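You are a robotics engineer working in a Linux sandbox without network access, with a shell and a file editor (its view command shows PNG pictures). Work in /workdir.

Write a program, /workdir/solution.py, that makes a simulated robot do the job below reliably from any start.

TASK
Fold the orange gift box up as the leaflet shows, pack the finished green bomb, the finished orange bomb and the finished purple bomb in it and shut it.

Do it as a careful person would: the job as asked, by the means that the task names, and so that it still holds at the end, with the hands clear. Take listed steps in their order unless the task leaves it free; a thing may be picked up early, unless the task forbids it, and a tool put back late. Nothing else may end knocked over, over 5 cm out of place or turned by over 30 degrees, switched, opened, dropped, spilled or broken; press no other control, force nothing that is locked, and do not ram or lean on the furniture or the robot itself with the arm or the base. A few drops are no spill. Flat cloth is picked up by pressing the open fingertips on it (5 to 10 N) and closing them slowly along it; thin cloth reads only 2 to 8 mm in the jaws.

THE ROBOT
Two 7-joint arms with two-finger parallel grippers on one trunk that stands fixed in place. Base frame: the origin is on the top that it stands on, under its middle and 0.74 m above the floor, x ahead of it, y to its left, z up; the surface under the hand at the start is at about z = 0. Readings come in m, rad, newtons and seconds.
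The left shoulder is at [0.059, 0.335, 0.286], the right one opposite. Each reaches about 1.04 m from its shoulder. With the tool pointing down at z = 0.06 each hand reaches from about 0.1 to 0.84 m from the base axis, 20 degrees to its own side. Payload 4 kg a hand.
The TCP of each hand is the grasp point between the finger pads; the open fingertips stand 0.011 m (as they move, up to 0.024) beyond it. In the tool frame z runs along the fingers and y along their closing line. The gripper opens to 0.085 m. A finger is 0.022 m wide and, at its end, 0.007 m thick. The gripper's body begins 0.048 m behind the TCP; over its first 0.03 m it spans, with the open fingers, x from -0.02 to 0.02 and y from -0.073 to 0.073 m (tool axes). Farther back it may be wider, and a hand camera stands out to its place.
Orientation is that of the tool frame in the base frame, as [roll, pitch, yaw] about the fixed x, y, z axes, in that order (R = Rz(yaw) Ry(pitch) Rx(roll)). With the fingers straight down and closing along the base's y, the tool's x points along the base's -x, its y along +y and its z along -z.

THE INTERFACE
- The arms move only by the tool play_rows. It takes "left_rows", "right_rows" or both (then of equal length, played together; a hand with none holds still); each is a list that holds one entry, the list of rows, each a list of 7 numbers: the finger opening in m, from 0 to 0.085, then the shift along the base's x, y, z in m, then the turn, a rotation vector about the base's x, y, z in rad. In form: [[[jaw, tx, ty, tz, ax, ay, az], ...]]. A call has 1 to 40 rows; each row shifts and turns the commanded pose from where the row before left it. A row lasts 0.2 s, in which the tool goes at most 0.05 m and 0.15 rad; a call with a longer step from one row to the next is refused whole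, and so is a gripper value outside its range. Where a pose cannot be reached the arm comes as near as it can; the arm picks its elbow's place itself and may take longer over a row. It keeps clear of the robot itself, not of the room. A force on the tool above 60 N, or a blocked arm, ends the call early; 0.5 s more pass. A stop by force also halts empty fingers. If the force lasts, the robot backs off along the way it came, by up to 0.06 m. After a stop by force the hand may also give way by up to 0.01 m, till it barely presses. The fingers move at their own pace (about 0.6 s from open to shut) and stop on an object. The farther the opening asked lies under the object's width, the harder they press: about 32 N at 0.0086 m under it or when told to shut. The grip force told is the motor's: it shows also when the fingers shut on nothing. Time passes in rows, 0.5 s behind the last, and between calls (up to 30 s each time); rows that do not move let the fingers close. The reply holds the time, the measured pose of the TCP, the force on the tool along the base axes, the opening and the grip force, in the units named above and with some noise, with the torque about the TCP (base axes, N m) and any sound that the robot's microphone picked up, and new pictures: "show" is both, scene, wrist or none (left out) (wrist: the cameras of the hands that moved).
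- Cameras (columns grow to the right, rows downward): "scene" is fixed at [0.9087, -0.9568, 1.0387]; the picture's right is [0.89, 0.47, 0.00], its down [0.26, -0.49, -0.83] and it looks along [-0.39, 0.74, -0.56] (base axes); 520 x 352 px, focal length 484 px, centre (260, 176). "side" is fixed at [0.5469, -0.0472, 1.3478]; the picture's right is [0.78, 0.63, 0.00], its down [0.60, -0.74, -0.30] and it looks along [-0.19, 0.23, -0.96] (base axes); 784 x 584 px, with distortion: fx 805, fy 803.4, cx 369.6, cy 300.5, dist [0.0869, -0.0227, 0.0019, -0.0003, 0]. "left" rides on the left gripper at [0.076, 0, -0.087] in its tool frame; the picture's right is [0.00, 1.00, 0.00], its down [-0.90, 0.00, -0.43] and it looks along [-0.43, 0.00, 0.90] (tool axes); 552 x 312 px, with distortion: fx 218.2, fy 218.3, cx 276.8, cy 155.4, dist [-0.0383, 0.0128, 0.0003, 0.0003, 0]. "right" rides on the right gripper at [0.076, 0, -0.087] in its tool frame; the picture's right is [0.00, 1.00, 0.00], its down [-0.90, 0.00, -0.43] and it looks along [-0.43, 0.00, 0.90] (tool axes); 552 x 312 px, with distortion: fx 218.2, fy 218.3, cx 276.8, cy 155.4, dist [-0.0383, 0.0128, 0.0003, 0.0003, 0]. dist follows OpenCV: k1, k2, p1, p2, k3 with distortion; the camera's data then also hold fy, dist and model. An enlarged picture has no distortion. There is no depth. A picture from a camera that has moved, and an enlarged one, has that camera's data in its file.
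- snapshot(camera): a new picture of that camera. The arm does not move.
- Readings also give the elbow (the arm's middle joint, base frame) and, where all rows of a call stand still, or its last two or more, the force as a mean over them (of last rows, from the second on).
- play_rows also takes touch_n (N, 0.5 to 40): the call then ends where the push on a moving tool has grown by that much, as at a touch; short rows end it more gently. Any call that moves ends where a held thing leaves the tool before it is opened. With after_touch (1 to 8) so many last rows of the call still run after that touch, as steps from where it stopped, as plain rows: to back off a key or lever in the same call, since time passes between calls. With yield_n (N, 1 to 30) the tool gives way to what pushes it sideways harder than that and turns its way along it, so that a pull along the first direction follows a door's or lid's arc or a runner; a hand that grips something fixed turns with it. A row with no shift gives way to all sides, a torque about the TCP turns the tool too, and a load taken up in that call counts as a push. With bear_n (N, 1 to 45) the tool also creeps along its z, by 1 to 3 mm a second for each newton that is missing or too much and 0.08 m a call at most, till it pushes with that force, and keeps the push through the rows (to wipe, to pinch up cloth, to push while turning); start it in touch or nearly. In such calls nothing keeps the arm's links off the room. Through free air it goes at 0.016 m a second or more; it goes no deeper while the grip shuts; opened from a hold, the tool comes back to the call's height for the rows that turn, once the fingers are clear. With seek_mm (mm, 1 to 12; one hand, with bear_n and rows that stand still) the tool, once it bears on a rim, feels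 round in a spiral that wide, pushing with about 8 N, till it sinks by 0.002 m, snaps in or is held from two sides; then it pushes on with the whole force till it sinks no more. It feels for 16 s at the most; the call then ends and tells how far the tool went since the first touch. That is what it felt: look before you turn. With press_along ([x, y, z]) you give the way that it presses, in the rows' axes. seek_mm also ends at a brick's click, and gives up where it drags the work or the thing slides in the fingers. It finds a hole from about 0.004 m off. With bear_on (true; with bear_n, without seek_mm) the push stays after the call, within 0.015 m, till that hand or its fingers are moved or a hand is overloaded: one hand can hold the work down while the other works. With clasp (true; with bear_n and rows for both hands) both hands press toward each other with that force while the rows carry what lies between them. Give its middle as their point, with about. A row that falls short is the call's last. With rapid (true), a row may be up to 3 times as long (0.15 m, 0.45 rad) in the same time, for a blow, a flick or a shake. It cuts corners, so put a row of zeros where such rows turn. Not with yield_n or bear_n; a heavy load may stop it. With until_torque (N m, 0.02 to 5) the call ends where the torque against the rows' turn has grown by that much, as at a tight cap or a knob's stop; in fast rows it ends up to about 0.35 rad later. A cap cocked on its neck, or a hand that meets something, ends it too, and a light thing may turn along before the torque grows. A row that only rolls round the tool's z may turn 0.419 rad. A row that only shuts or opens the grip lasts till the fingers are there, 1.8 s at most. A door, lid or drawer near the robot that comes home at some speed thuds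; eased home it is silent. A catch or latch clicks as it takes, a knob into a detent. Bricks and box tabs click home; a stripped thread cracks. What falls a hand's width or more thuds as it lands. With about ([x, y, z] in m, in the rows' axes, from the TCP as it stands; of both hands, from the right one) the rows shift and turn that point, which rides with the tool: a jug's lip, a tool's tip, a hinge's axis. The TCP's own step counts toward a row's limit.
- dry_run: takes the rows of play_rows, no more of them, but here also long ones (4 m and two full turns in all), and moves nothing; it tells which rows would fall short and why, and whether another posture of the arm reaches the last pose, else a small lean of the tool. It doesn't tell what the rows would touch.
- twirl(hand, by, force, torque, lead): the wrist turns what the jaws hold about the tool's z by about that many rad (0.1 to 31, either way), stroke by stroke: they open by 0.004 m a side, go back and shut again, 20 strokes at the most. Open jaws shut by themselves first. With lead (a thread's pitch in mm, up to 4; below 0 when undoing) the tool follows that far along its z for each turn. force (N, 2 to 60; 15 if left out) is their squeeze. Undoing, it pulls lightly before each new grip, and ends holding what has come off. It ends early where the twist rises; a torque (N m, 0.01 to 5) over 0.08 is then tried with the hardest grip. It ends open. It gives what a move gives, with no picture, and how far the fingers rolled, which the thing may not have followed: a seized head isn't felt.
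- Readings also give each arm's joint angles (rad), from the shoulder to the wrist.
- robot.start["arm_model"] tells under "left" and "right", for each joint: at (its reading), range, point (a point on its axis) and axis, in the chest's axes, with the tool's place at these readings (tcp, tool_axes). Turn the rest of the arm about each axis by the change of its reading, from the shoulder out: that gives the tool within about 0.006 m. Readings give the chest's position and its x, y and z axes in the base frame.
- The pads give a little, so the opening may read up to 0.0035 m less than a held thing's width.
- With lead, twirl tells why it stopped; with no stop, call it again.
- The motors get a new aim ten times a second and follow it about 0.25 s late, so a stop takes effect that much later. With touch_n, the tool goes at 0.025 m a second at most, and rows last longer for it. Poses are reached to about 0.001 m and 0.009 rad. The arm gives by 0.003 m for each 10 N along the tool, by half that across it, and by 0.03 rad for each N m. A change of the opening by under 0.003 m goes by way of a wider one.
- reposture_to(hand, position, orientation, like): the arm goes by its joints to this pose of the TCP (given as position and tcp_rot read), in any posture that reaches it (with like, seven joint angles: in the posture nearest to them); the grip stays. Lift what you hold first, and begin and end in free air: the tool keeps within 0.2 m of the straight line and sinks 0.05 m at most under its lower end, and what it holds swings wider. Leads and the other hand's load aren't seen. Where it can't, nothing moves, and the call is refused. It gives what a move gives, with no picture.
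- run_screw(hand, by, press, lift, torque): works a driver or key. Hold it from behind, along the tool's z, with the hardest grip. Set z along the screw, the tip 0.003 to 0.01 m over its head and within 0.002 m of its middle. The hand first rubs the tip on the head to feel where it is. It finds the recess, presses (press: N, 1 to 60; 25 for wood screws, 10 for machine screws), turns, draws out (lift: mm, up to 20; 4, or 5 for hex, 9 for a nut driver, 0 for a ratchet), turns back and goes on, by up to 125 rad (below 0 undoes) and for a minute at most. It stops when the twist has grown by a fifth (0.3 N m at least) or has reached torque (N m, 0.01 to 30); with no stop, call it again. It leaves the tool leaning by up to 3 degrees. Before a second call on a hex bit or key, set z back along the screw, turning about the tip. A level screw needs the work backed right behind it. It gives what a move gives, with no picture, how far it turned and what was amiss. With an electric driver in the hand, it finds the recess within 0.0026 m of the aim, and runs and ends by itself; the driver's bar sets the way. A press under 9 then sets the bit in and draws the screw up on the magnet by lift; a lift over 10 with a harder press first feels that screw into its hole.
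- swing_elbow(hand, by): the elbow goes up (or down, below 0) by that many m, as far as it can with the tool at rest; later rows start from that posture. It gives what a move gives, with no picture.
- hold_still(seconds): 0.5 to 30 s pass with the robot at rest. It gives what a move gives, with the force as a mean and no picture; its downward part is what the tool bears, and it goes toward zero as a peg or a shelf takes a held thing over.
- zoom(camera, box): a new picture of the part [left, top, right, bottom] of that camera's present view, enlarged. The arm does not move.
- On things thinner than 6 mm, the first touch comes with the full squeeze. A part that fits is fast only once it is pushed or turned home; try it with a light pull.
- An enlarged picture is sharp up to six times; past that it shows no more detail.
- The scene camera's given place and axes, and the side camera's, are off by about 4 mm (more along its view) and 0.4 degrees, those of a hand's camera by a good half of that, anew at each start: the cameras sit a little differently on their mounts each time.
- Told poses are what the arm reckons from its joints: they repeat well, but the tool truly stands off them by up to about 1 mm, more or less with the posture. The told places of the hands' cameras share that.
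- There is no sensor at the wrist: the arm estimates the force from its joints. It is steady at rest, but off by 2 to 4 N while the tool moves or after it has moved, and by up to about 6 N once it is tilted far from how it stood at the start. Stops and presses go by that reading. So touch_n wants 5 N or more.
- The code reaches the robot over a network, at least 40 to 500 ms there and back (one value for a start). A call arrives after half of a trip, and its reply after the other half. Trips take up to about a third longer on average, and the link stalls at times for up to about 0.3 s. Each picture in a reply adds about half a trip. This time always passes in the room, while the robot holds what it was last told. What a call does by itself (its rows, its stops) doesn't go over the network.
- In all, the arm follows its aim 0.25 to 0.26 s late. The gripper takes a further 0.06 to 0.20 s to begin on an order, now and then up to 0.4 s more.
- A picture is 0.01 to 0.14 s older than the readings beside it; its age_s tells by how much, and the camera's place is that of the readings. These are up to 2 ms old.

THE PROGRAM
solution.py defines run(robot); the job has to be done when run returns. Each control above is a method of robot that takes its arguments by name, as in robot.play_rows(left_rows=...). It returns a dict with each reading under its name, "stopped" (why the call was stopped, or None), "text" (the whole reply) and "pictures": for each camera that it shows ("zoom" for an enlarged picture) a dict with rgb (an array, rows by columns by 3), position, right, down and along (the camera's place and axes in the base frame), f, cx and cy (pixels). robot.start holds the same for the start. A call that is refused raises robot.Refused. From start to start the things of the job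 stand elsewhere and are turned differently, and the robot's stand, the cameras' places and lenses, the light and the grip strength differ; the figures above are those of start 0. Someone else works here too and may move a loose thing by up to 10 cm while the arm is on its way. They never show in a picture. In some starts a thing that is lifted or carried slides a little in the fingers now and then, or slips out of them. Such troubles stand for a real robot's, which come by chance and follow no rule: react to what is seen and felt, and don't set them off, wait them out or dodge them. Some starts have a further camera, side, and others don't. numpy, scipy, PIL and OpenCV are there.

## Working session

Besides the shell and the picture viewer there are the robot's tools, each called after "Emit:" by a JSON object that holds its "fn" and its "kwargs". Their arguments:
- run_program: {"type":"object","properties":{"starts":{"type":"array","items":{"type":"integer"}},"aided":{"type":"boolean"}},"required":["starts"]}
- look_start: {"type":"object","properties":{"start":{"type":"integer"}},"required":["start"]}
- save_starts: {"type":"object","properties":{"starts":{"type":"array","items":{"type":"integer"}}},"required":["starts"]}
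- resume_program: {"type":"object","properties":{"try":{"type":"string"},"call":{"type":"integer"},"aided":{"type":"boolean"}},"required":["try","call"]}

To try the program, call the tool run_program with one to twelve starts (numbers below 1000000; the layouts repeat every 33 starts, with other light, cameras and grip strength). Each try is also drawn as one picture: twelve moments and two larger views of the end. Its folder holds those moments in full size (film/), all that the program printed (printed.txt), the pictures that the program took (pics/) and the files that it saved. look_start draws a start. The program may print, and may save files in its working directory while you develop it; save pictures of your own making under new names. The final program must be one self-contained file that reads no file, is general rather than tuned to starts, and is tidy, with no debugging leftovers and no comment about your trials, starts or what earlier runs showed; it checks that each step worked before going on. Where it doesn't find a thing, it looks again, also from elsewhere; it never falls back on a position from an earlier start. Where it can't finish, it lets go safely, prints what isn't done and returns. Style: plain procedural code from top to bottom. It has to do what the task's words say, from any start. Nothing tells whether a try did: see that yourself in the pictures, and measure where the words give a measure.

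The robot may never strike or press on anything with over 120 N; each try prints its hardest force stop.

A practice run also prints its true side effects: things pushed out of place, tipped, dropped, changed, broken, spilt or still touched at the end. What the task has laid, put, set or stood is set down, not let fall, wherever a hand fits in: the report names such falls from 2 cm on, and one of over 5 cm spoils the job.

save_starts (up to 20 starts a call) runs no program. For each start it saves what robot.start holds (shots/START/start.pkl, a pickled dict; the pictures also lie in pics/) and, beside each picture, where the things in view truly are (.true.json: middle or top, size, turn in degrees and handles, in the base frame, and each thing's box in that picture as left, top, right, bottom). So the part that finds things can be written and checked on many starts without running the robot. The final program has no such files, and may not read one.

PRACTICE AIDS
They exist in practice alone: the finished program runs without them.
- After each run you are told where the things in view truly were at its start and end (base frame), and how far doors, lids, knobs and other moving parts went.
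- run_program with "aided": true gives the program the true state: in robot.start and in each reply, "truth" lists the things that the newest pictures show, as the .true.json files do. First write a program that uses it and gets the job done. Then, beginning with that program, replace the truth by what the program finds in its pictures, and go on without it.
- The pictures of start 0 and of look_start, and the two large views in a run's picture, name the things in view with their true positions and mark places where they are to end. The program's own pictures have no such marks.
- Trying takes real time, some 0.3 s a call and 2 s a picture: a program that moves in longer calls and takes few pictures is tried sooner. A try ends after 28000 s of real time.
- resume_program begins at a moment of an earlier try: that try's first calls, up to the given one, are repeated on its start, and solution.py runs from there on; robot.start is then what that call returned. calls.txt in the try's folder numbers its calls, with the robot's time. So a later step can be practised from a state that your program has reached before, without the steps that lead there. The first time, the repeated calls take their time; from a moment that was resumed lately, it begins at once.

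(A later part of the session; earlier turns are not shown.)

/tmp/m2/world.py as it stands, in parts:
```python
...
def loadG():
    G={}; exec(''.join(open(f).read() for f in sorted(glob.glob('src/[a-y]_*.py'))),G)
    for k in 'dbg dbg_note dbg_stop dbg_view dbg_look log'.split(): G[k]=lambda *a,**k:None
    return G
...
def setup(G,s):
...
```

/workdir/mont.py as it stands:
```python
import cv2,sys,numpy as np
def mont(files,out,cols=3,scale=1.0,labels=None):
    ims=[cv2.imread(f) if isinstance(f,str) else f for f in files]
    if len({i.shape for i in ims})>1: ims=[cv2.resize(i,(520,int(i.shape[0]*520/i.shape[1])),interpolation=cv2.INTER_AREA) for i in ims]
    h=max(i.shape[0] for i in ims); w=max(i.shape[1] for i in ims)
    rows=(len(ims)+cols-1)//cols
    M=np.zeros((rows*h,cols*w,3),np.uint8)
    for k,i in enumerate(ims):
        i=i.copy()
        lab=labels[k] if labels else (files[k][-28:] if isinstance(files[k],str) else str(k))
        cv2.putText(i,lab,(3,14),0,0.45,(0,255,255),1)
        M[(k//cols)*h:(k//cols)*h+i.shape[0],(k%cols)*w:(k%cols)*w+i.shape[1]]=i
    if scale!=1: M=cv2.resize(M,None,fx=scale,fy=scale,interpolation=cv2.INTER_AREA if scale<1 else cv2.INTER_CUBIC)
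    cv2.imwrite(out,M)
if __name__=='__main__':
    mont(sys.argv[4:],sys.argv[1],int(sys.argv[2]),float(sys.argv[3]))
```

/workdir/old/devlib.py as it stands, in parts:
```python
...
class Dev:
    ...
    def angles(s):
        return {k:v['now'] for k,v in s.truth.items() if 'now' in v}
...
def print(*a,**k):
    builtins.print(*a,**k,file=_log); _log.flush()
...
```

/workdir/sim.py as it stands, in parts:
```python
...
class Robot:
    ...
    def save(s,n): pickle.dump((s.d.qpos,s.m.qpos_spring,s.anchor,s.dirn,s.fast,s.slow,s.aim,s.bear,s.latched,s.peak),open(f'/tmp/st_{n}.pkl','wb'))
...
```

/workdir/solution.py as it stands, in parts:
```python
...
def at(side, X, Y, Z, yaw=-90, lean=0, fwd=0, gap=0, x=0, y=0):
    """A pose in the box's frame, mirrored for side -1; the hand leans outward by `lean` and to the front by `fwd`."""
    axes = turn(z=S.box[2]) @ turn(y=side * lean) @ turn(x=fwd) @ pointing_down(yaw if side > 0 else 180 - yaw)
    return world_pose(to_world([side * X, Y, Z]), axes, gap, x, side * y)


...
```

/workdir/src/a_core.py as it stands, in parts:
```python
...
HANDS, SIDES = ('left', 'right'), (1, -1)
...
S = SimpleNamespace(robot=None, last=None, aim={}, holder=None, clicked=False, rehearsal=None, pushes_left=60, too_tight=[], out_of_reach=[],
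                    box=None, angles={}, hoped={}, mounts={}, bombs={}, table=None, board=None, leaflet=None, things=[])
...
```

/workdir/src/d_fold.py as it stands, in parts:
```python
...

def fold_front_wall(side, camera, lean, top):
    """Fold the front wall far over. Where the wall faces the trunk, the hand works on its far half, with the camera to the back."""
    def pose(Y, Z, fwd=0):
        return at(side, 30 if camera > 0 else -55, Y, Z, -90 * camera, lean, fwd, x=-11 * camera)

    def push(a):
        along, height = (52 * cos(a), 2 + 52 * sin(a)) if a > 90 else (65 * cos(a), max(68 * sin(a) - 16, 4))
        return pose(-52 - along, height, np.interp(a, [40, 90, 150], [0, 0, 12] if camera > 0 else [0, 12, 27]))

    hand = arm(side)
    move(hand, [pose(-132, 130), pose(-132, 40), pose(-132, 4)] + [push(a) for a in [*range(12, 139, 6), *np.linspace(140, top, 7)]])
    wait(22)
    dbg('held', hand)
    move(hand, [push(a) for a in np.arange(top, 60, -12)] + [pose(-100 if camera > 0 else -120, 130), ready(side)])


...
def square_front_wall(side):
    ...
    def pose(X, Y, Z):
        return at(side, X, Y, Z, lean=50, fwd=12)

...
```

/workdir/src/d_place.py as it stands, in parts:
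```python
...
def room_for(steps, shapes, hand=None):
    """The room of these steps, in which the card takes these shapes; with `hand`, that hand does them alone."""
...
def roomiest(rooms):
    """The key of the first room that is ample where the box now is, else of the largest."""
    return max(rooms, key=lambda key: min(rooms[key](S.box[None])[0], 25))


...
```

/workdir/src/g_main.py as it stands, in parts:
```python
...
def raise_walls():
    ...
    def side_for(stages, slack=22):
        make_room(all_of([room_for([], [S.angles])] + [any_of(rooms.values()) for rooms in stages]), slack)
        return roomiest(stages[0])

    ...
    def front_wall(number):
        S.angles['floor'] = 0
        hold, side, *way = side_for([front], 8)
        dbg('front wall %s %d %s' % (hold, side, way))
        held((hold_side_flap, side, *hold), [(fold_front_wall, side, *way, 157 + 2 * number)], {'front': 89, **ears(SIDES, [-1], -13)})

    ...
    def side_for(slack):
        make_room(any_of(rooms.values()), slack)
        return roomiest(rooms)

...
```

```bash
cd /workdir; cat > fr.py <<'E'
import world,numpy as np
G=world.loadG(); globals().update(G); G['dbg']=lambda *a,**k:None
world.setup(G,30); S.angles={}
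holds = (175, 25, 0), (175, 38, 30), (215, 25, 30), (215, 38, 0), (215, 38, -45)
front = {(hold, side, *way): room_for([(hold_side_flap, side, *hold), (fold_front_wall, side, *way, 158)], [{}, {'back': 90}])
             for hold in holds for way in ((1, 0), (-1, 0), (1, 14)) for side in SIDES}
for b in ((282,234,121),(256,220,130),(297,206,118),(275,191,117)):
    S.box=np.array(b,float); print(b,roomiest(front),sorted([(round(r(S.box[None])[0]),k) for k,r in front.items()],reverse=True)[:7])
E
python3 fr.py; grep -h -A4 '^front wall' runs/06[3456]_start*/log.txt | grep -E '^front wall|^held' | cut -c1-110 | paste - - | sort | uniq | awk '{print}' | cut -c1-150 | head -50; python3 mont.py v/a.png 3 1 runs/068_start228/pics/{234_left,236_right,241_left,250_left,251_right,261_left}.png
```

```text
(282, 234, 121) ((215, 38, -45), 1, 1, 0) [(14, ((215, 38, -45), 1, 1, 0)), (-1, ((215, 38, -45), 1, -1, 0)), (-9, ((215, 38, -45), 1, 1, 14)), (-20, ((215, 38, 0), -1, 1, 0)), (-20, ((215, 25, 30), -1, 1, 0)), (-20, ((175, 38, 30), -1, 1, 0)), (-30, ((175, 25, 0), 1, 1, 14))]
(256, 220, 130) ((215, 38, -45), 1, -1, 0) [(11, ((215, 38, -45), 1, -1, 0)), (0, ((215, 38, -45), 1, 1, 0)), (-16, ((175, 38, 30), -1, 1, 14)), (-16, ((175, 38, 30), -1, 1, 0)), (-22, ((215, 38, 0), -1, 1, 14)), (-22, ((215, 38, 0), -1, 1, 0)), (-37, ((215, 38, 0), -1, -1, 0))]
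(297, 206, 118) ((215, 38, -45), 1, 1, 14) [(9, ((215, 38, -45), 1, 1, 14)), (-9, ((215, 38, -45), 1, -1, 0)), (-12, ((215, 38, -45), 1, 1, 0)), (-16, ((215, 38, 0), 1, 1, 14)), (-16, ((215, 38, 0), 1, 1, 0)), (-16, ((215, 38, 0), 1, -1, 0)), (-34, ((175, 25, 0), 1, 1, 14))]
(275, 191, 117) ((215, 38, -45), 1, 1, 0) [(8, ((215, 38, -45), 1, 1, 0)), (7, ((215, 38, 0), 1, 1, 0)), (0, ((175, 25, 0), 1, 1, 0)), (-1, ((215, 38, 0), 1, -1, 0)), (-1, ((215, 38, -45), 1, -1, 0)), (-1, ((175, 25, 0), 1, -1, 0)), (-10, ((215, 38, 0), 1, 1, 14))]
front wall (175, 25, 0) -1 1  [276 -154 84] BW=84 FW=20 LBE=-27 RBE=-27	held r [-29 -16 23] F[ 0 -3 11] g0 [273 -156 83] BW=84 FW=151 LBE=-27 LFE=-29 
front wall (175, 25, 0) -1 1  [287 -227 60] BW=95 FW=22 LBE=-28 LLW=-6 RBE=-28	held r [-31 -14 23] F[-1 -3 10] g0 [286 -227 60] BW=94 FW=153 LBE=-28 L
front wall (175, 25, 0) -1 1  [291 -151 81] BW=84 FW=20 LBE=-28 RBE=-28	held r [-30 -15 25] F[ 0 -2 9] g0 [289 -152 81] BW=84 FW=150 LBE=-28 LFE=-28 R
front wall (175, 25, 0) -1 1  [350 -146 137] BW=88 FW=20 LBE=-26 RBE=-26	held r [-31 -15 20] F[ 0 -2 0] g0 [334 -159 132] BW=88 FW=20 LBE=-26 RBE=-26
front wall (175, 25, 0) -1 1  [374 -199 86] BW=92 FW=20 LBE=-22 RBE=-22 TF=-3	held r [-29 -14 23] F[-0 -2 8] g0 [373 -199 86] BW=92 FW=152 LBE=-22 LFE
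front wall (175, 25, 0) -1 1  [376 -202 84] BW=91 FW=20 LBE=-24 RBE=-24 TF=-3	held r [-30 -15 25] F[-0 -2 9] g0 [374 -202 84] BW=91 FW=150 LBE=-24 LFE
front wall (175, 25, 0) -1 1  [404 -115 91] BW=94 FW=20 LBE=-26 RBE=-26	held r [-29 -15 24] F[-3 -2 11] g0 [402 -116 90] BW=94 FW=151 LBE=-26 LFE=-33 
front wall (175, 25, 0) 1 1  [320 190 115] BW=93 FW=22 LBE=-23 RBE=-23	held l [ 30 -15 23] F[ 2 -1 8] g0 [320 191 115] BW=92 FW=153 LBE=-23 LFE=-40 LI
front wall (175, 25, 0) 1 1  [342 -189 89] BW=91 FW=22 LBE=-19 RBE=-19 TF=-2	held l [ 29 -15 26] F[ 4 -4 9] g0 [341 -189 89] BW=91 FW=150 LBE=-19 LFE=
front wall (175, 25, 0) 1 1  [356 -223 70] BW=91 FW=21 LBE=-23 RBE=-23 TF=-3	front wall (175, 25, 0) 1 1  [355 -225 70] BW=91 FW=21 LBE=-23 RBE=-23 TF
front wall (175, 25, 0) 1 1  [357 -221 70] BW=91 FW=22 LBE=-23 RBE=-23 TF=-3	front wall (175, 25, 0) 1 1  [357 -221 70] BW=91 FW=21 LBE=-23 RBE=-23 TF
front wall (175, 25, 0) 1 1  [408 361 96] BW=90 FW=21 LBE=-13 RBE=-13	held l [ 31 -17 24] F[ 2 -3 9] g0 [406 363 97] BW=89 FW=150 LBE=-13 LFE=-28 LIW=
front wall (175, 25, 0) 1 [1, 0]  [320 192 115] BW=92 FW=22 LBE=-20 RBE=-20	held l [ 30 -16 25] F[ 2 0 10] g0 [318 192 116] BW=92 FW=151 LBE=-20 LFE=-
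front wall (175, 25, 0) 1 [1, 0]  [371 -190 90] BW=91 FW=19 LBE=-18 RBE=-18 TF=-2	front wall (175, 25, 0) -1 [1, 0]  [288 -161 88] BW=86 FW=20 LBE=-26
front wall (175, 25, 0) 1 [1, 0]  [374 128 94] BW=94 FW=20 LBE=-27 RBE=-27	held l [ 30 -16 25] F[ 1 -3 10] g0 [373 129 95] BW=94 FW=151 LBE=-27 LFE=-2
front wall (175, 25, 0) 1 [1, 14]  [364 -213 84] BW=91 FW=21 LBE=-23 RBE=-23 TF=-3	front wall (175, 25, 0) -1 [1, 0]  [265 -183 81] BW=82 FW=20 LBE=-2
front wall (175, 25, 0) 1 [1, 14]  [382 -201 82] BW=95 FW=22 LBE=-28 RBE=-28	held l [ 28 -16 25] F[ 3 -2 9] g0 [381 -201 82] BW=95 FW=150 LBE=-28 LFE=
front wall (175, 38, 30) -1 -1  [276 193 118] BW=90 FW=22 LBE=-17 RBE=-17 TF=-3	held r [ 53 -15 23] F[-1 -2 11] g0 [276 192 117] BW=90 FW=150 LBE=-17 
front wall (175, 38, 30) -1 1  [241 -156 93] BW=87 FW=21 L=27 LBE=-12 RBE=-12 TF=-8	held r [-32 -15 24] F[-2 -1 8] g0 [237 -158 92] BW=86 FW=150 L=27 
front wall (175, 38, 30) -1 1  [251 -186 92] BW=84 FW=20 LBE=-23 RBE=-23	held r [-30 -14 23] F[-1 1 9] g0 [249 -187 91] BW=84 FW=153 LBE=-23 LFE=-40 R
front wall (175, 38, 30) -1 1  [363 -167 115] BW=85 FW=20 LBE=-26 RBE=-26	held r [-30 -13 22] F[ 2 -3 10] g0 [361 -169 115] BW=85 FW=153 LBE=-26 LFE=-
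front wall (175, 38, 30) -1 1  [396 -245 83] BW=88 FW=20 LBE=-14 RBE=-14 TF=-2	held r [-29 -15 23] F[-1 -5 10] g0 [395 -246 83] BW=88 FW=153 LBE=-14 L
front wall (175, 38, 30) 1 1  [292 -215 63] BW=94 FW=20 LBE=-27 RBE=-27 TF=-4	held l [ 30 -17 27] F[ 1 -3 10] g0 [291 -214 63] BW=94 FW=150 LBE=-27 LF
front wall (175, 38, 30) 1 1  [322 -236 90] BW=86 FW=20 LBE=-24 RBE=-24 TF=-2	held l [ 29 -17 27] F[-0 -1 8] g0 [322 -235 90] BW=86 FW=149 LBE=-24 LFE
front wall (175, 38, 30) 1 1  [337 -126 79] BW=93 FW=21 LBE=-24 RBE=-24	front wall (175, 25, 0) 1 1  [303 300 -61] BW=93 FW=20 LBE=-23 RBE=-23
front wall (175, 38, 30) 1 [1, 14]  [337 -226 68] BW=89 FW=22 LBE=-14 RBE=-14 TF=-2	held l [ 29 -16 26] F[0 1 8] g0 [336 -225 68] BW=89 FW=149 LBE=-14
front wall (175, 38, 30) 1 [1, 14]  [343 -226 67] BW=92 FW=21 LBE=-23 RBE=-23 TF=-3	held l [ 29 -16 25] F[-0 -0 10] g0 [343 -226 67] BW=92 FW=150 LBE=
held l [ 28 -16 26] F[-0 -2 6] g0 [321 -193 88] BW=92 FW=149 LBE=-23 LFE=-27 LIW=2 LWT=-2 RBE=-23 RFE=-27 TF=-	front wall (175, 25, 0) 1 1  [336 -35 9
held r [ 30 -12 25] F[ 2 -2 8] g0 [305 302 -60] BW=92 FW=152 LBE=-23 LFE=-35 LIW=2 LWT=-2 RBE=-23 RFE=-35	front wall (175, 25, 0) 1 1  [322 -193 87] B
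held r [-29 -14 24] F[3 1 9] g0 [263 -184 81] BW=82 FW=152 LBE=-22 LFE=-34 RBE=-22 RFE=-34 RIW=2 RWT=-2	front wall (175, 25, 0) 1 [1, 14]  [368 -211 8
held r [-30 -15 24] F[ 2 -3 9] g0 [285 -162 88] BW=86 FW=150 LBE=-26 LFE=-28 RBE=-26 RFE=-28 RIW=2 RWT=-2	
```

View /workdir/v/a.png

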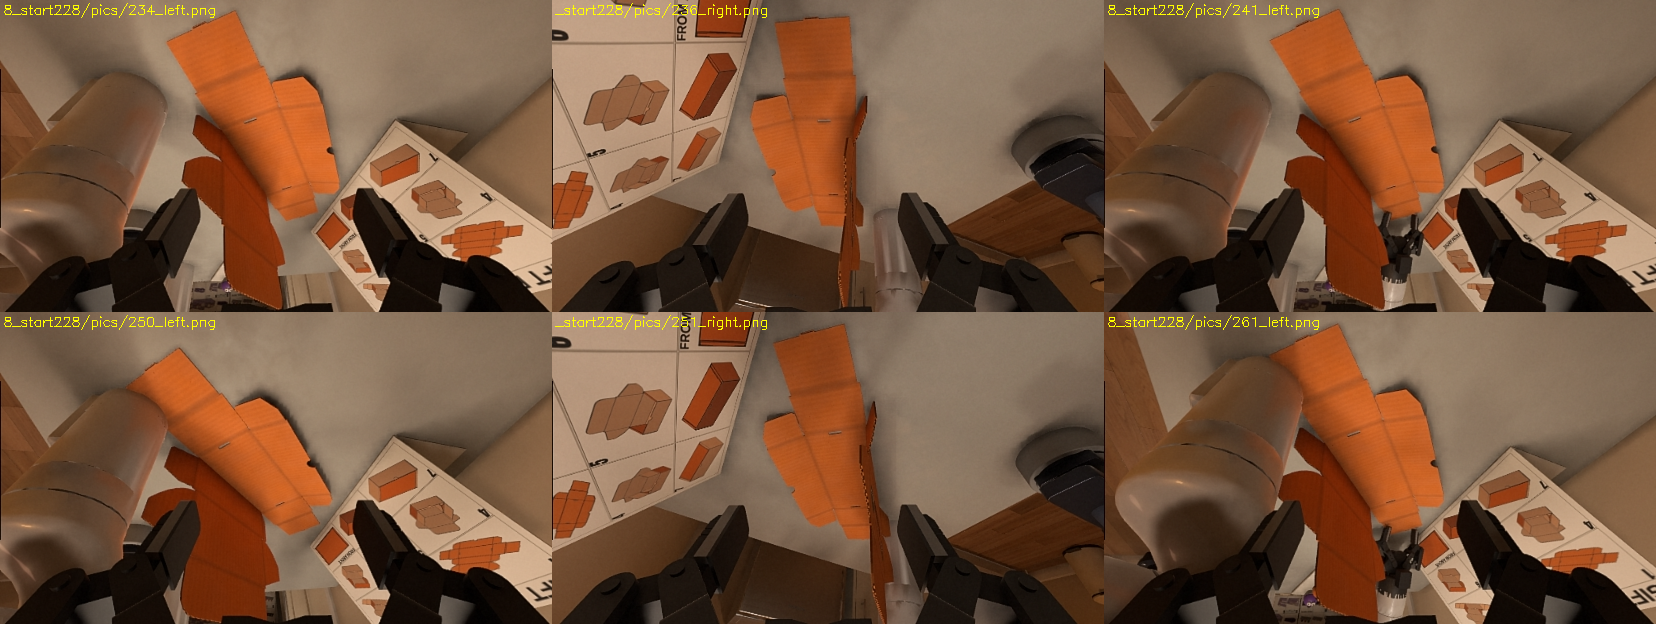

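```bash
cd /workdir; python3 - <<'E'
def sub(f,a,b):
    s=open(f).read(); assert s.count(a)==1,(f,a,s.count(a)); open(f,'w').write(s.replace(a,b))
f='src/d_fold.py'
sub(f,'''def fold_front_wall(side, camera, lean, top):
    """Fold the front wall far over. Where the wall faces the trunk, the hand works on its far half, with the camera to the back."""
''','''def fold_front_wall(side, X, camera, lean, top):
    """Fold the front wall far over, pushing X off its middle, with the hand's camera to the front (1) or to the back (-1)."""
''')
sub(f,"at(side, 30 if camera > 0 else -55, Y, Z,","at(side, X, Y, Z,")
f='src/g_main.py'
sub(f,'''    front = {(hold, side, *way): room_for([(hold_side_flap, side, *hold), (fold_front_wall, side, *way, 158)], [{}, {'back': 90}])
             for hold in holds for way in ((1, 0), (-1, 0), (1, 14)) for side in SIDES}

''','''
    def front(X):
        return {(hold, side, *way): room_for([(hold_side_flap, side, *hold), (fold_front_wall, side, *way, 158)], [{}, {'back': 90}])
                for hold in (*holds[:2], (175, 38, 0), (175, 38, -45)) for way in ((X, 1, 0), (-55, -1, 0), (X, 1, 14)) for side in SIDES}

''')
sub(f,'''        S.angles['floor'] = 0
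        hold, side, *way = side_for([front], 8)
''','''        """Later attempts push nearer to the holding hand, so that the blank does not turn about it."""
        S.angles['floor'] = 0
        hold, side, *way = side_for([front(-30 if number else 30)], 8)
''')
E
cat > fr.py <<'E'
import world,numpy as np
G=world.loadG(); globals().update(G); G['dbg']=lambda *a,**k:None
holds = (175, 25, 0), (175, 38, 30), (175, 38, 0), (175, 38, -45)
for lay,bs in ((30,((282,234,121),(256,220,130),(297,206,118),(275,191,117))),(25,((285,-255,61),(290,-220,56))),(3,((390,-190,85),))):
  world.setup(G,lay); S.angles={}
  for X in (30,-30):
    front = {(hold, side, *way): room_for([(hold_side_flap, side, *hold), (fold_front_wall, side, *way, 158)], [{}, {'back': 90}])
             for hold in holds for way in ((X,1, 0), (-55,-1, 0), (X,1, 14)) for side in SIDES}
    for b in bs:
      S.box=np.array(b,float); print(X,b,roomiest(front),sorted([(round(r(S.box[None])[0]),k) for k,r in front.items()],reverse=True)[:3])
E
python3 fr.py; ./mk.sh watch.py; cp solution.py /tmp/m/; cp solution.py /tmp/m2/; cp mock2.py /tmp/m; cp old/final_068.py solution.py; (cd /tmp/m; nohup python3 mock2.py 30 14 > m1.txt 2>&1 &); (cd /tmp/m2; SEED=1 nohup python3 mock2.py 30 18 > m1.txt 2>&1 &)
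```

```text
30 (282, 234, 121) ((175, 38, -45), 1, 30, 1, 0) [(14, ((175, 38, -45), 1, 30, 1, 0)), (-1, ((175, 38, -45), 1, -55, -1, 0)), (-9, ((175, 38, -45), 1, 30, 1, 14))]
30 (256, 220, 130) ((175, 38, -45), 1, -55, -1, 0) [(11, ((175, 38, -45), 1, -55, -1, 0)), (0, ((175, 38, -45), 1, 30, 1, 0)), (-16, ((175, 38, 30), -1, 30, 1, 14))]
30 (297, 206, 118) ((175, 38, -45), 1, 30, 1, 14) [(9, ((175, 38, -45), 1, 30, 1, 14)), (-9, ((175, 38, -45), 1, -55, -1, 0)), (-12, ((175, 38, -45), 1, 30, 1, 0))]
30 (275, 191, 117) ((175, 38, -45), 1, 30, 1, 0) [(8, ((175, 38, -45), 1, 30, 1, 0)), (0, ((175, 25, 0), 1, 30, 1, 0)), (-1, ((175, 38, -45), 1, -55, -1, 0))]
-30 (282, 234, 121) ((175, 38, -45), 1, -55, -1, 0) [(-1, ((175, 38, -45), 1, -30, 1, 14)), (-1, ((175, 38, -45), 1, -55, -1, 0)), (-10, ((175, 38, 30), -1, -30, 1, 14))]
-30 (256, 220, 130) ((175, 38, -45), 1, -30, 1, 0) [(11, ((175, 38, -45), 1, -30, 1, 0)), (11, ((175, 38, -45), 1, -55, -1, 0)), (-16, ((175, 38, 30), -1, -30, 1, 14))]
-30 (297, 206, 118) ((175, 38, -45), 1, -55, -1, 0) [(-9, ((175, 38, -45), 1, -55, -1, 0)), (-22, ((175, 38, 30), -1, -30, 1, 0)), (-27, ((175, 38, 0), -1, -30, 1, 0))]
-30 (275, 191, 117) ((175, 38, 30), -1, -30, 1, 0) [(2, ((175, 38, 30), -1, -30, 1, 0)), (-1, ((175, 38, -45), 1, -55, -1, 0)), (-1, ((175, 25, 0), 1, -55, -1, 0))]
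30 (285, -255, 61) ((175, 25, 0), -1, 30, 1, 0) [(-11, ((175, 38, 30), -1, 30, 1, 14)), (-11, ((175, 38, 30), -1, 30, 1, 0)), (-11, ((175, 38, 30), -1, -55, -1, 0))]
30 (290, -220, 56) ((175, 38, 30), -1, 30, 1, 0) [(4, ((175, 38, 30), -1, 30, 1, 0)), (4, ((175, 38, 30), -1, -55, -1, 0)), (4, ((175, 38, -45), -1, 30, 1, 0))]
-30 (285, -255, 61) ((175, 25, 0), -1, -30, 1, 0) [(-11, ((175, 38, 30), -1, -30, 1, 14)), (-11, ((175, 38, 30), -1, -30, 1, 0)), (-11, ((175, 38, 30), -1, -55, -1, 0))]
-30 (290, -220, 56) ((175, 38, 30), -1, -30, 1, 0) [(4, ((175, 38, 30), -1, -30, 1, 14)), (4, ((175, 38, 30), -1, -30, 1, 0)), (4, ((175, 38, 30), -1, -55, -1, 0))]
30 (390, -190, 85) ((175, 25, 0), -1, 30, 1, 0) [(65, ((175, 38, 30), -1, 30, 1, 14)), (65, ((175, 38, 30), -1, 30, 1, 0)), (58, ((175, 38, 30), 1, 30, 1, 14))]
-30 (390, -190, 85) ((175, 25, 0), -1, -30, 1, 0) [(65, ((175, 38, 30), -1, -30, 1, 14)), (65, ((175, 38, 30), -1, -30, 1, 0)), (58, ((175, 25, 0), -1, -30, 1, 14))]
```

```bash
cd /workdir; python3 - <<'E'
from PIL import Image
S=[201,204,207,211,212,213,217,219,223,230]
W=Image.new('RGB',(5*400,2*270))
for i,s in enumerate(S):
    im=Image.open(f'runs/068_start{s}/film.png'); import glob
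    f=sorted(glob.glob(f'runs/068_start{s}/film/*'))
    if i==0: print(f)
    W.paste(im.crop((0,600,640,1000)).resize((400,250)),(400*(i%5),270*(i//5)))
W.save('v/b.png')
E
```

```text
['runs/068_start201/film/00_0s.png', 'runs/068_start201/film/01_28s.png', 'runs/068_start201/film/02_83s.png', 'runs/068_start201/film/03_116s.png', 'runs/068_start201/film/04_160s.png', 'runs/068_start201/film/05_248s.png', 'runs/068_start201/film/06_317s.png', 'runs/068_start201/film/07_453s.png', 'runs/068_start201/film/08_565s.png', 'runs/068_start201/film/09_706s.png', 'runs/068_start201/film/10_975s.png', 'runs/068_start201/film/11_1040s.png']
```

```bash
cd /workdir; cat > ends.py <<'E'
import sys,glob,numpy as np,cv2
run=sys.argv[1]; T=[]
for s in sys.argv[2:]:
    im=cv2.imread(sorted(glob.glob(f'runs/{run}_start{s}/film/*'))[-1]); hsv=cv2.cvtColor(im,cv2.COLOR_BGR2HSV)
    m=((hsv[...,1]>185)&(hsv[...,0]<14)&(hsv[...,2]>60)).astype(np.uint8); m=cv2.morphologyEx(m,cv2.MORPH_OPEN,np.ones((7,7),np.uint8))
    n,l,st,c=cv2.connectedComponentsWithStats(m); k=1+st[1:,4].argmax() if n>1 else 0; x,y=c[k].astype(int); r=im.shape[1]//7
    p=cv2.copyMakeBorder(im,r,r,r,r,0)[y:y+2*r,x:x+2*r]; p=cv2.resize(p,(330,330),interpolation=cv2.INTER_CUBIC); cv2.putText(p,s,(5,22),0,.7,(0,255,255),2); T.append(p)
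while len(T)%4: T.append(0*T[0])
cv2.imwrite('v/b.png',np.vstack([np.hstack(T[i:i+4]) for i in range(0,len(T),4)]))
E
python3 ends.py 068 201 204 207 211 212 213 217 219 223 230; sleep 45; for d in m m2; do cut -c1-220 /tmp/$d/m1.txt; done
```

```text
(no output)
```

View /workdir/v/b.png

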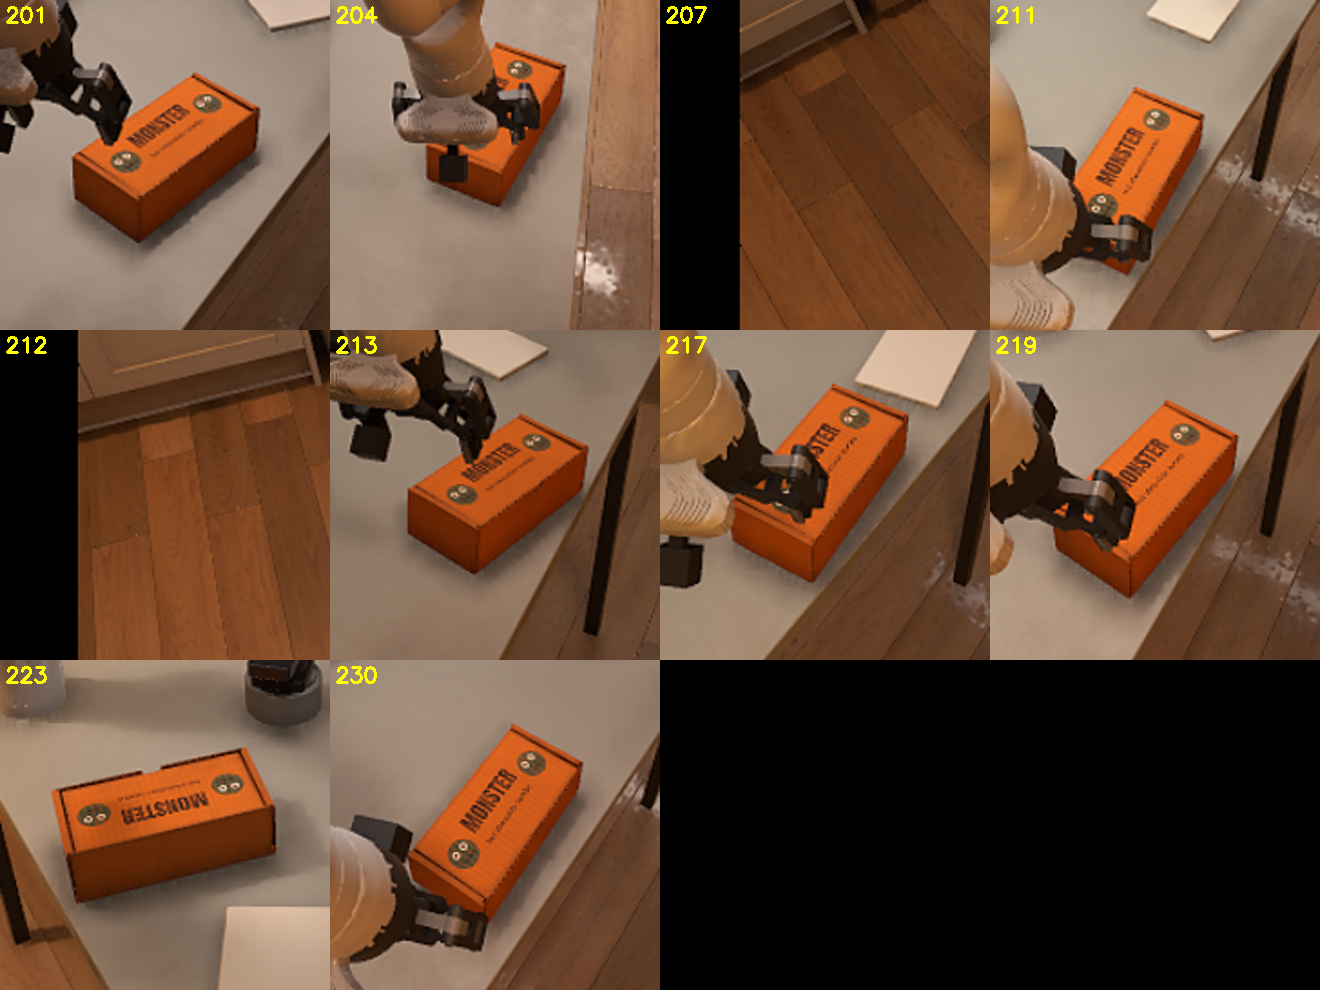

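```bash
cd /workdir; sleep 20; for d in m m2; do cut -c1-220 /tmp/$d/m1.txt; done; python3 final.py /tmp/final.py; diff old/final_068.py /tmp/final.py
```

```text
==== layout 30 The box is folded, packed and shut.
  room -32, 15 at [297.5 206 118 ] ppppp
  room -62, 15 at [297.5 206 118 ] ppDppppDppppp creas-fron creas-back (back wall (215, 38, -45) 1 [-1, -1]) stand-wall
  room 4, 25 at [230 209 90.5] p stand-wall
  room -26, 24 at [255 228 76.5] c turni-ears
  room -93, 20 at [260 360 85] c turni-ears
  room -15, 20 at [225 182 90.5] c creas-side rolli-side
  room -62, 24 at [272.5 309 72 ] c creas-side rolli-side turni-wing
  room -31, 27 at [262.5 342 90.5] c turni-wing
  room -38, 24 at [247.5 165 90.5] c creas-the
  room -68, 17 at [275 223 113.5] c (grip green left 20 33) packi-gree (grip orange left 20 74) packi-oran (grip purple right 0 24) packi-purp bendi-lid shutt-the
  cpu 67 clock 1391 
  ! reach travel<push_blank (-40, 'r', array([319., 307., 300.])) 
  ! reach travel<views_from_above (-10, 'r', array([337., 263., 300.])) 
  ! reach pick_up<pack (-39, 'r', array([ 229., -433.,   50.])) 
  ! reach close_on_bomb<pick_up (-38, 'r', array([ 229., -433.,   54.]))
==== layout 30 The box is folded, packed and shut.
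  room -32, 15 at [297.5 206 118 ] ppppp
  room -105, 15 at [297.5 206 118 ] pppDpDpp creas-fron creas-back (back wall (215, 38, -45) 1 [-1, -1]) stand-wall
  room 0, 25 at [250 198 90.5] 
  room 0, 25 at [250 198 90.5]  stand-wall
  room -53, 24 at [255 222 76.5] c turni-ears
  room -97, 20 at [260 360 85] c turni-ears
  room -15, 20 at [225 182 90.5] c creas-side rolli-side
  room -62, 24 at [272.5 309 72 ] c creas-side rolli-side turni-wing
  room -31, 27 at [262.5 342 90.5] c turni-wing
  room -38, 24 at [247.5 165 90.5] c creas-the
  room -68, 17 at [275 223 113.5] c (grip green left 20 34) packi-gree (grip orange left 20 74) packi-oran (grip purple right 0 24) packi-purp bendi-lid shutt-the
  cpu 68 clock 1267 
  ! reach travel<push_blank (-35, 'r', array([320., 301., 300.])) 
  ! reach travel<views_from_above (-2, 'r', array([312., 265., 300.])) 
  ! reach pick_up<pack (-39, 'r', array([ 229., -433.,   50.])) 
  ! reach close_on_bomb<pick_up (-38, 'r', array([ 229., -433.,   54.]))
unused top set()
2024 lines, longest 174
980,981c980,981
< def fold_front_wall(side, camera, lean, top):
<     """Fold the front wall far over. Where the wall faces the trunk, the hand works on its far half, with the camera to the back."""
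---
> def fold_front_wall(side, X, camera, lean, top):
>     """Fold the front wall far over, pushing X off its middle, with the hand's camera to the front (1) or to the back (-1)."""
983c983
<         return at(side, 30 if camera > 0 else -55, Y, Z, -90 * camera, lean, fwd, x=-11 * camera)
---
>         return at(side, X, Y, Z, -90 * camera, lean, fwd, x=-11 * camera)
1847,1848c1847,1850
<     front = {(hold, side, *way): room_for([(hold_side_flap, side, *hold), (fold_front_wall, side, *way, 158)], [{}, {'back': 90}])
<              for hold in holds for way in ((1, 0), (-1, 0), (1, 14)) for side in SIDES}
---
> 
>     def front(X):
>         return {(hold, side, *way): room_for([(hold_side_flap, side, *hold), (fold_front_wall, side, *way, 158)], [{}, {'back': 90}])
>                 for hold in (*holds[:2], (175, 38, 0), (175, 38, -45)) for way in ((X, 1, 0), (-55, -1, 0), (X, 1, 14)) for side in SIDES}
1867a1870
>         """Later attempts push nearer to the holding hand, so that the blank does not turn about it."""
1869c1872
<         hold, side, *way = side_for([front], 8)
---
>         hold, side, *way = side_for([front(-30 if number else 30)], 8)
```

```bash
cd /workdir; pkill -f mock2.py; python3 final.py; python3 -m py_compile solution.py; cp solution.py old/final_069.py; mkdir -p old/src_069; cp src/* old/src_069/; grep -c dbg solution.py
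```

```text
unused top set()
2024 lines, longest 174
0
```

Emit:
{"fn": "run_program", "kwargs": {"starts": [260,261,262,263,264,265,266,267,268,269,270,271], "aided": false}}

```text
start 260: the program ran to its end; ended at 1363 s after 476 calls; force stops 0; side effects: none; picture: runs/069_start260/film.png
truly, at the start (base frame, m): orange gift box middle [0.231, -0.112, 0.001], turned 67.0 degrees; finished green bomb middle [0.323, 0.29, 0.038], turned -131.0 degrees; orange gift box inside top [0.227, -0.11, 0.003], turned 67.0 degrees; finished orange bomb middle [0.38, 0.22, 0.038], turned -153.0 degrees; finished purple bomb middle [0.437, 0.151, 0.038], turned -136.0 degrees; orange gift box right front ear middle [0.358, -0.029, 0.001], turned to -0.0 degrees (shut 90.0, open 0.0); orange gift box front wall middle [0.309, -0.145, 0.001], turned to 0.0 degrees (shut 90.0, open 0.0); orange gift box right outer wall middle [0.287, 0.018, 0.001], turned to -0.0 degrees (shut 90.0, open 0.0); orange gift box right wall top middle [0.302, 0.052, 0.001], turned to -0.0 degrees (shut 90.0, open 0.0); orange gift box right inner wall middle [0.316, 0.086, 0.001], turned to -0.0 degrees (shut 90.0, open 0.0); gift board middle [0.38, 0.22, 0.006], turned -141.0 degrees; orange gift box right back ear middle [0.204, 0.038, 0.001], turned to 0.0 degrees (shut 90.0, open 0.0); orange gift box left front ear middle [0.257, -0.261, 0.001], turned to -0.0 degrees (shut 90.0, open 0.0); orange gift box back wall middle [0.152, -0.078, 0.001], turned to -0.0 degrees (shut 90.0, open 0.0); orange gift box left outer wall middle [0.174, -0.241, 0.001], turned to -0.0 degrees (shut 90.0, open 0.0); orange gift box right lid wing middle [0.124, 0.068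, 0.001], turned to 0.0 degrees (shut 90.0, open 0.0)
truly, at the end (base frame, m): orange gift box middle [0.338, 0.014, 0.001], turned 120.0 degrees; finished green bomb middle [0.306, 0.075, 0.029], turned -65.0 degrees; orange gift box inside top [0.335, 0.012, 0.003], turned 120.0 degrees; finished orange bomb middle [0.368, -0.041, 0.029], turned 143.0 degrees; finished purple bomb middle [0.337, 0.016, 0.029], turned -136.0 degrees; orange gift box left wall top middle [0.39, -0.076, 0.07], turned to 87.2 degrees (shut 90.0, open 0.0); orange gift box right wall top middle [0.286, 0.104, 0.07], turned to 84.1 degrees (shut 90.0, open 0.0); orange gift box left front ear middle [0.415, -0.062, 0.034], turned to 89.5 degrees (shut 90.0, open 0.0); orange gift box left lid wing middle [0.385, -0.071, 0.042], turned to 89.2 degrees (shut 90.0, open 0.0); orange gift box right front ear middle [0.311, 0.119, 0.034], turned to 89.5 degrees (shut 90.0, open 0.0); orange gift box left outer wall middle [0.392, -0.079, 0.036], turned to 89.6 degrees (shut 90.0, open 0.0); orange gift box right lid wing middle [0.287, 0.098, 0.042], turned to 89.3 degrees (shut 90.0, open 0.0); orange gift box right outer wall middle [0.284, 0.107, 0.036], turned to 89.6 degrees (shut 90.0, open 0.0); orange gift box left inner wall middle [0.389, -0.074, 0.037], turned to 92.2 degrees (shut 90.0, open 0.0); orange gift box right inner wall middle [0.287, 0.102, 0.037], turned to 95.3 degrees (shut 90.0, open 0.0); orange gift box left back ear middle [0.366, -0.09, 0.034], turned to 89.5 degrees (shut 90.0, open 0.0)
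truly, parts that move: orange gift box right front ear turns from 90 (shut) to 0 (open) degrees: -0 at the start, -34.1 to 161.4 on the way, 89.5 at the end; orange gift box front wall turns from 90 (shut) to 0 (open) degrees: 0 at the start, 0 to 151.7 on the way, 89.7 at the end; orange gift box right outer wall turns from 90 (shut) to 0 (open) degrees: -0 at the start, -0.1 to 90.4 on the way, 89.6 at the end; orange gift box right wall top turns from 90 (shut) to 0 (open) degrees: -0 at the start, -1.9 to 98.8 on the way, 84.1 at the end; orange gift box right inner wall turns from 90 (shut) to 0 (open) degrees: -0 at the start, -0 to 108.7 on the way, 95.3 at the end; orange gift box right back ear turns from 90 (shut) to 0 (open) degrees: 0 at the start, -49.8 to 157.4 on the way, 89.5 at the end; orange gift box left front ear turns from 90 (shut) to 0 (open) degrees: -0 at the start, -34.1 to 163.8 on the way, 89.5 at the end; orange gift box back wall turns from 90 (shut) to 0 (open) degrees: -0 at the start, -0.2 to 155.2 on the way, 90.7 at the end
The box is folded, packed and shut.

start 261: the program ran to its end; ended at 2319 s after 839 calls; force stops 1, the hardest at 60 N; side effects: none; picture: runs/069_start261/film.png
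truly, at the start (base frame, m): orange gift box middle [0.141, 0.08, 0.001], turned -81.0 degrees; finished green bomb middle [0.27, -0.258, 0.038], turned 177.0 degrees; orange gift box inside top [0.144, 0.08, 0.003], turned -81.0 degrees; finished orange bomb middle [0.249, -0.346, 0.038], turned 155.0 degrees; finished purple bomb middle [0.229, -0.433, 0.038], turned 172.0 degrees; orange gift box right lid wing middle [0.327, -0.015, 0.001], turned to 0.0 degrees (shut 90.0, open 0.0); orange gift box right back ear middle [0.243, -0.032, 0.001], turned to 0.0 degrees (shut 90.0, open 0.0); orange gift box tuck flap middle [0.388, 0.119, 0.001], turned to -0.0 degrees (shut 90.0, open 0.0); orange gift box lid middle [0.308, 0.106, 0.001], turned to -0.0 degrees (shut 90.0, open 0.0); box leaflet middle [0.568, 0.135, 0.133], turned -94.0 degrees; orange gift box back wall middle [0.225, 0.093, 0.001], turned to -0.0 degrees (shut 90.0, open 0.0); orange gift box right outer wall middle [0.163, -0.06, 0.001], turned to -0.0 degrees (shut 90.0, open 0.0); orange gift box right wall top middle [0.169, -0.097, 0.001], turned to -0.0 degrees (shut 90.0, open 0.0); orange gift box right inner wall middle [0.174, -0.132, 0.001], turned to -0.0 degrees (shut 90.0, open 0.0); orange gift box left lid wing middle [0.289, 0.227, 0.001], turned to 0.0 degrees (shut 90.0, open 0.0); gift board middle [0.249, -0.346, 0.006], turned 167.0 degrees
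truly, at the end (base frame, m): orange gift box middle [0.266, 0.279, 0.001], turned 122.0 degrees; finished green bomb middle [0.233, 0.333, 0.029], turned -172.0 degrees; orange gift box inside top [0.263, 0.277, 0.003], turned 122.0 degrees; finished orange bomb middle [0.299, 0.227, 0.029], turned 101.0 degrees; finished purple bomb middle [0.266, 0.277, 0.029], turned -77.0 degrees; orange gift box left wall top middle [0.321, 0.191, 0.07], turned to 85.4 degrees (shut 90.0, open 0.0); orange gift box right wall top middle [0.211, 0.368, 0.07], turned to 90.9 degrees (shut 90.0, open 0.0); orange gift box lid middle [0.266, 0.279, 0.068], turned to 91.3 degrees (shut 90.0, open 0.0); orange gift box right lid wing middle [0.214, 0.362, 0.042], turned to 89.2 degrees (shut 90.0, open 0.0); orange gift box left lid wing middle [0.317, 0.196, 0.042], turned to 89.2 degrees (shut 90.0, open 0.0); orange gift box left back ear middle [0.298, 0.176, 0.033], turned to 89.5 degrees (shut 90.0, open 0.0); orange gift box right inner wall middle [0.213, 0.365, 0.036], turned to 88.5 degrees (shut 90.0, open 0.0); orange gift box left outer wall middle [0.323, 0.188, 0.036], turned to 89.6 degrees (shut 90.0, open 0.0); orange gift box left inner wall middle [0.32, 0.194, 0.037], turned to 94.0 degrees (shut 90.0, open 0.0); orange gift box right outer wall middle [0.21, 0.37, 0.036], turned to 89.6 degrees (shut 90.0, open 0.0); orange gift box front wall middle [0.31, 0.307, 0.035], turned to 89.2 degrees (shut 90.0, open 0.0)
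truly, parts that move: orange gift box right lid wing turns from 90 (shut) to 0 (open) degrees: 0 at the start, -1.3 to 170.7 on the way, 89.2 at the end; orange gift box right back ear turns from 90 (shut) to 0 (open) degrees: 0 at the start, -41.4 to 154.4 on the way, 89.5 at the end; orange gift box tuck flap turns from 90 (shut) to 0 (open) degrees: -0 at the start, -3.8 to 114 on the way, 88.3 at the end; orange gift box lid turns from 90 (shut) to 0 (open) degrees: -0 at the start, -49.1 to 91.4 on the way, 91.3 at the end; orange gift box back wall turns from 90 (shut) to 0 (open) degrees: -0 at the start, -0.2 to 153.1 on the way, 91.1 at the end; orange gift box right outer wall turns from 90 (shut) to 0 (open) degrees: -0 at the start, -0.1 to 90.4 on the way, 89.6 at the end; orange gift box right wall top turns from 90 (shut) to 0 (open) degrees: -0 at the start, -1.8 to 100.6 on the way, 90.9 at the end; orange gift box right inner wall turns from 90 (shut) to 0 (open) degrees: -0 at the start, -0.3 to 97.2 on the way, 88.5 at the end
Trouble in standing the front wall up: the box is no longer where it was
Trouble in packing the purple bomb: a pose is out of reach
Trouble in shutting the lid: stopped in row 5 (left hand): the force on the tool passed its limit at 60 N (the readings are from after the stop); the commanded pose is now the measured one
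The box is folded, packed and shut.

start 262: the program ran to its end; ended at 1314 s after 479 calls; force stops 0; side effects: none; picture: runs/069_start262/film.png
truly, at the start (base frame, m): orange gift box middle [0.252, -0.091, 0.001], turned 78.0 degrees; finished green bomb middle [-0.002, 0.159, 0.038], turned -68.0 degrees; orange gift box inside top [0.248, -0.09, 0.003], turned 78.0 degrees; finished orange bomb middle [0.086, 0.178, 0.038], turned -90.0 degrees; finished purple bomb middle [0.174, 0.196, 0.038], turned -73.0 degrees; orange gift box front wall middle [0.336, -0.108, 0.001], turned to 0.0 degrees (shut 90.0, open 0.0); orange gift box right front ear middle [0.36, 0.016, 0.001], turned to -0.0 degrees (shut 90.0, open 0.0); orange gift box left front ear middle [0.308, -0.232, 0.001], turned to -0.0 degrees (shut 90.0, open 0.0); orange gift box right outer wall middle [0.281, 0.048, 0.001], turned to -0.0 degrees (shut 90.0, open 0.0); orange gift box right wall top middle [0.289, 0.084, 0.001], turned to -0.0 degrees (shut 90.0, open 0.0); orange gift box right inner wall middle [0.296, 0.12, 0.001], turned to -0.0 degrees (shut 90.0, open 0.0); orange gift box left outer wall middle [0.223, -0.229, 0.001], turned to -0.0 degrees (shut 90.0, open 0.0); orange gift box back wall middle [0.168, -0.073, 0.001], turned to -0.0 degrees (shut 90.0, open 0.0); orange gift box right back ear middle [0.196, 0.051, 0.001], turned to 0.0 degrees (shut 90.0, open 0.0); orange gift box left wall top middle [0.216, -0.265, 0.001], turned to -0.0 degrees (shut 90.0, open 0.0); orange gift box left inner wall middle [0.208, -0.301, 0.001], turned to -0.0 degrees (shut 90.0, open 0.0)
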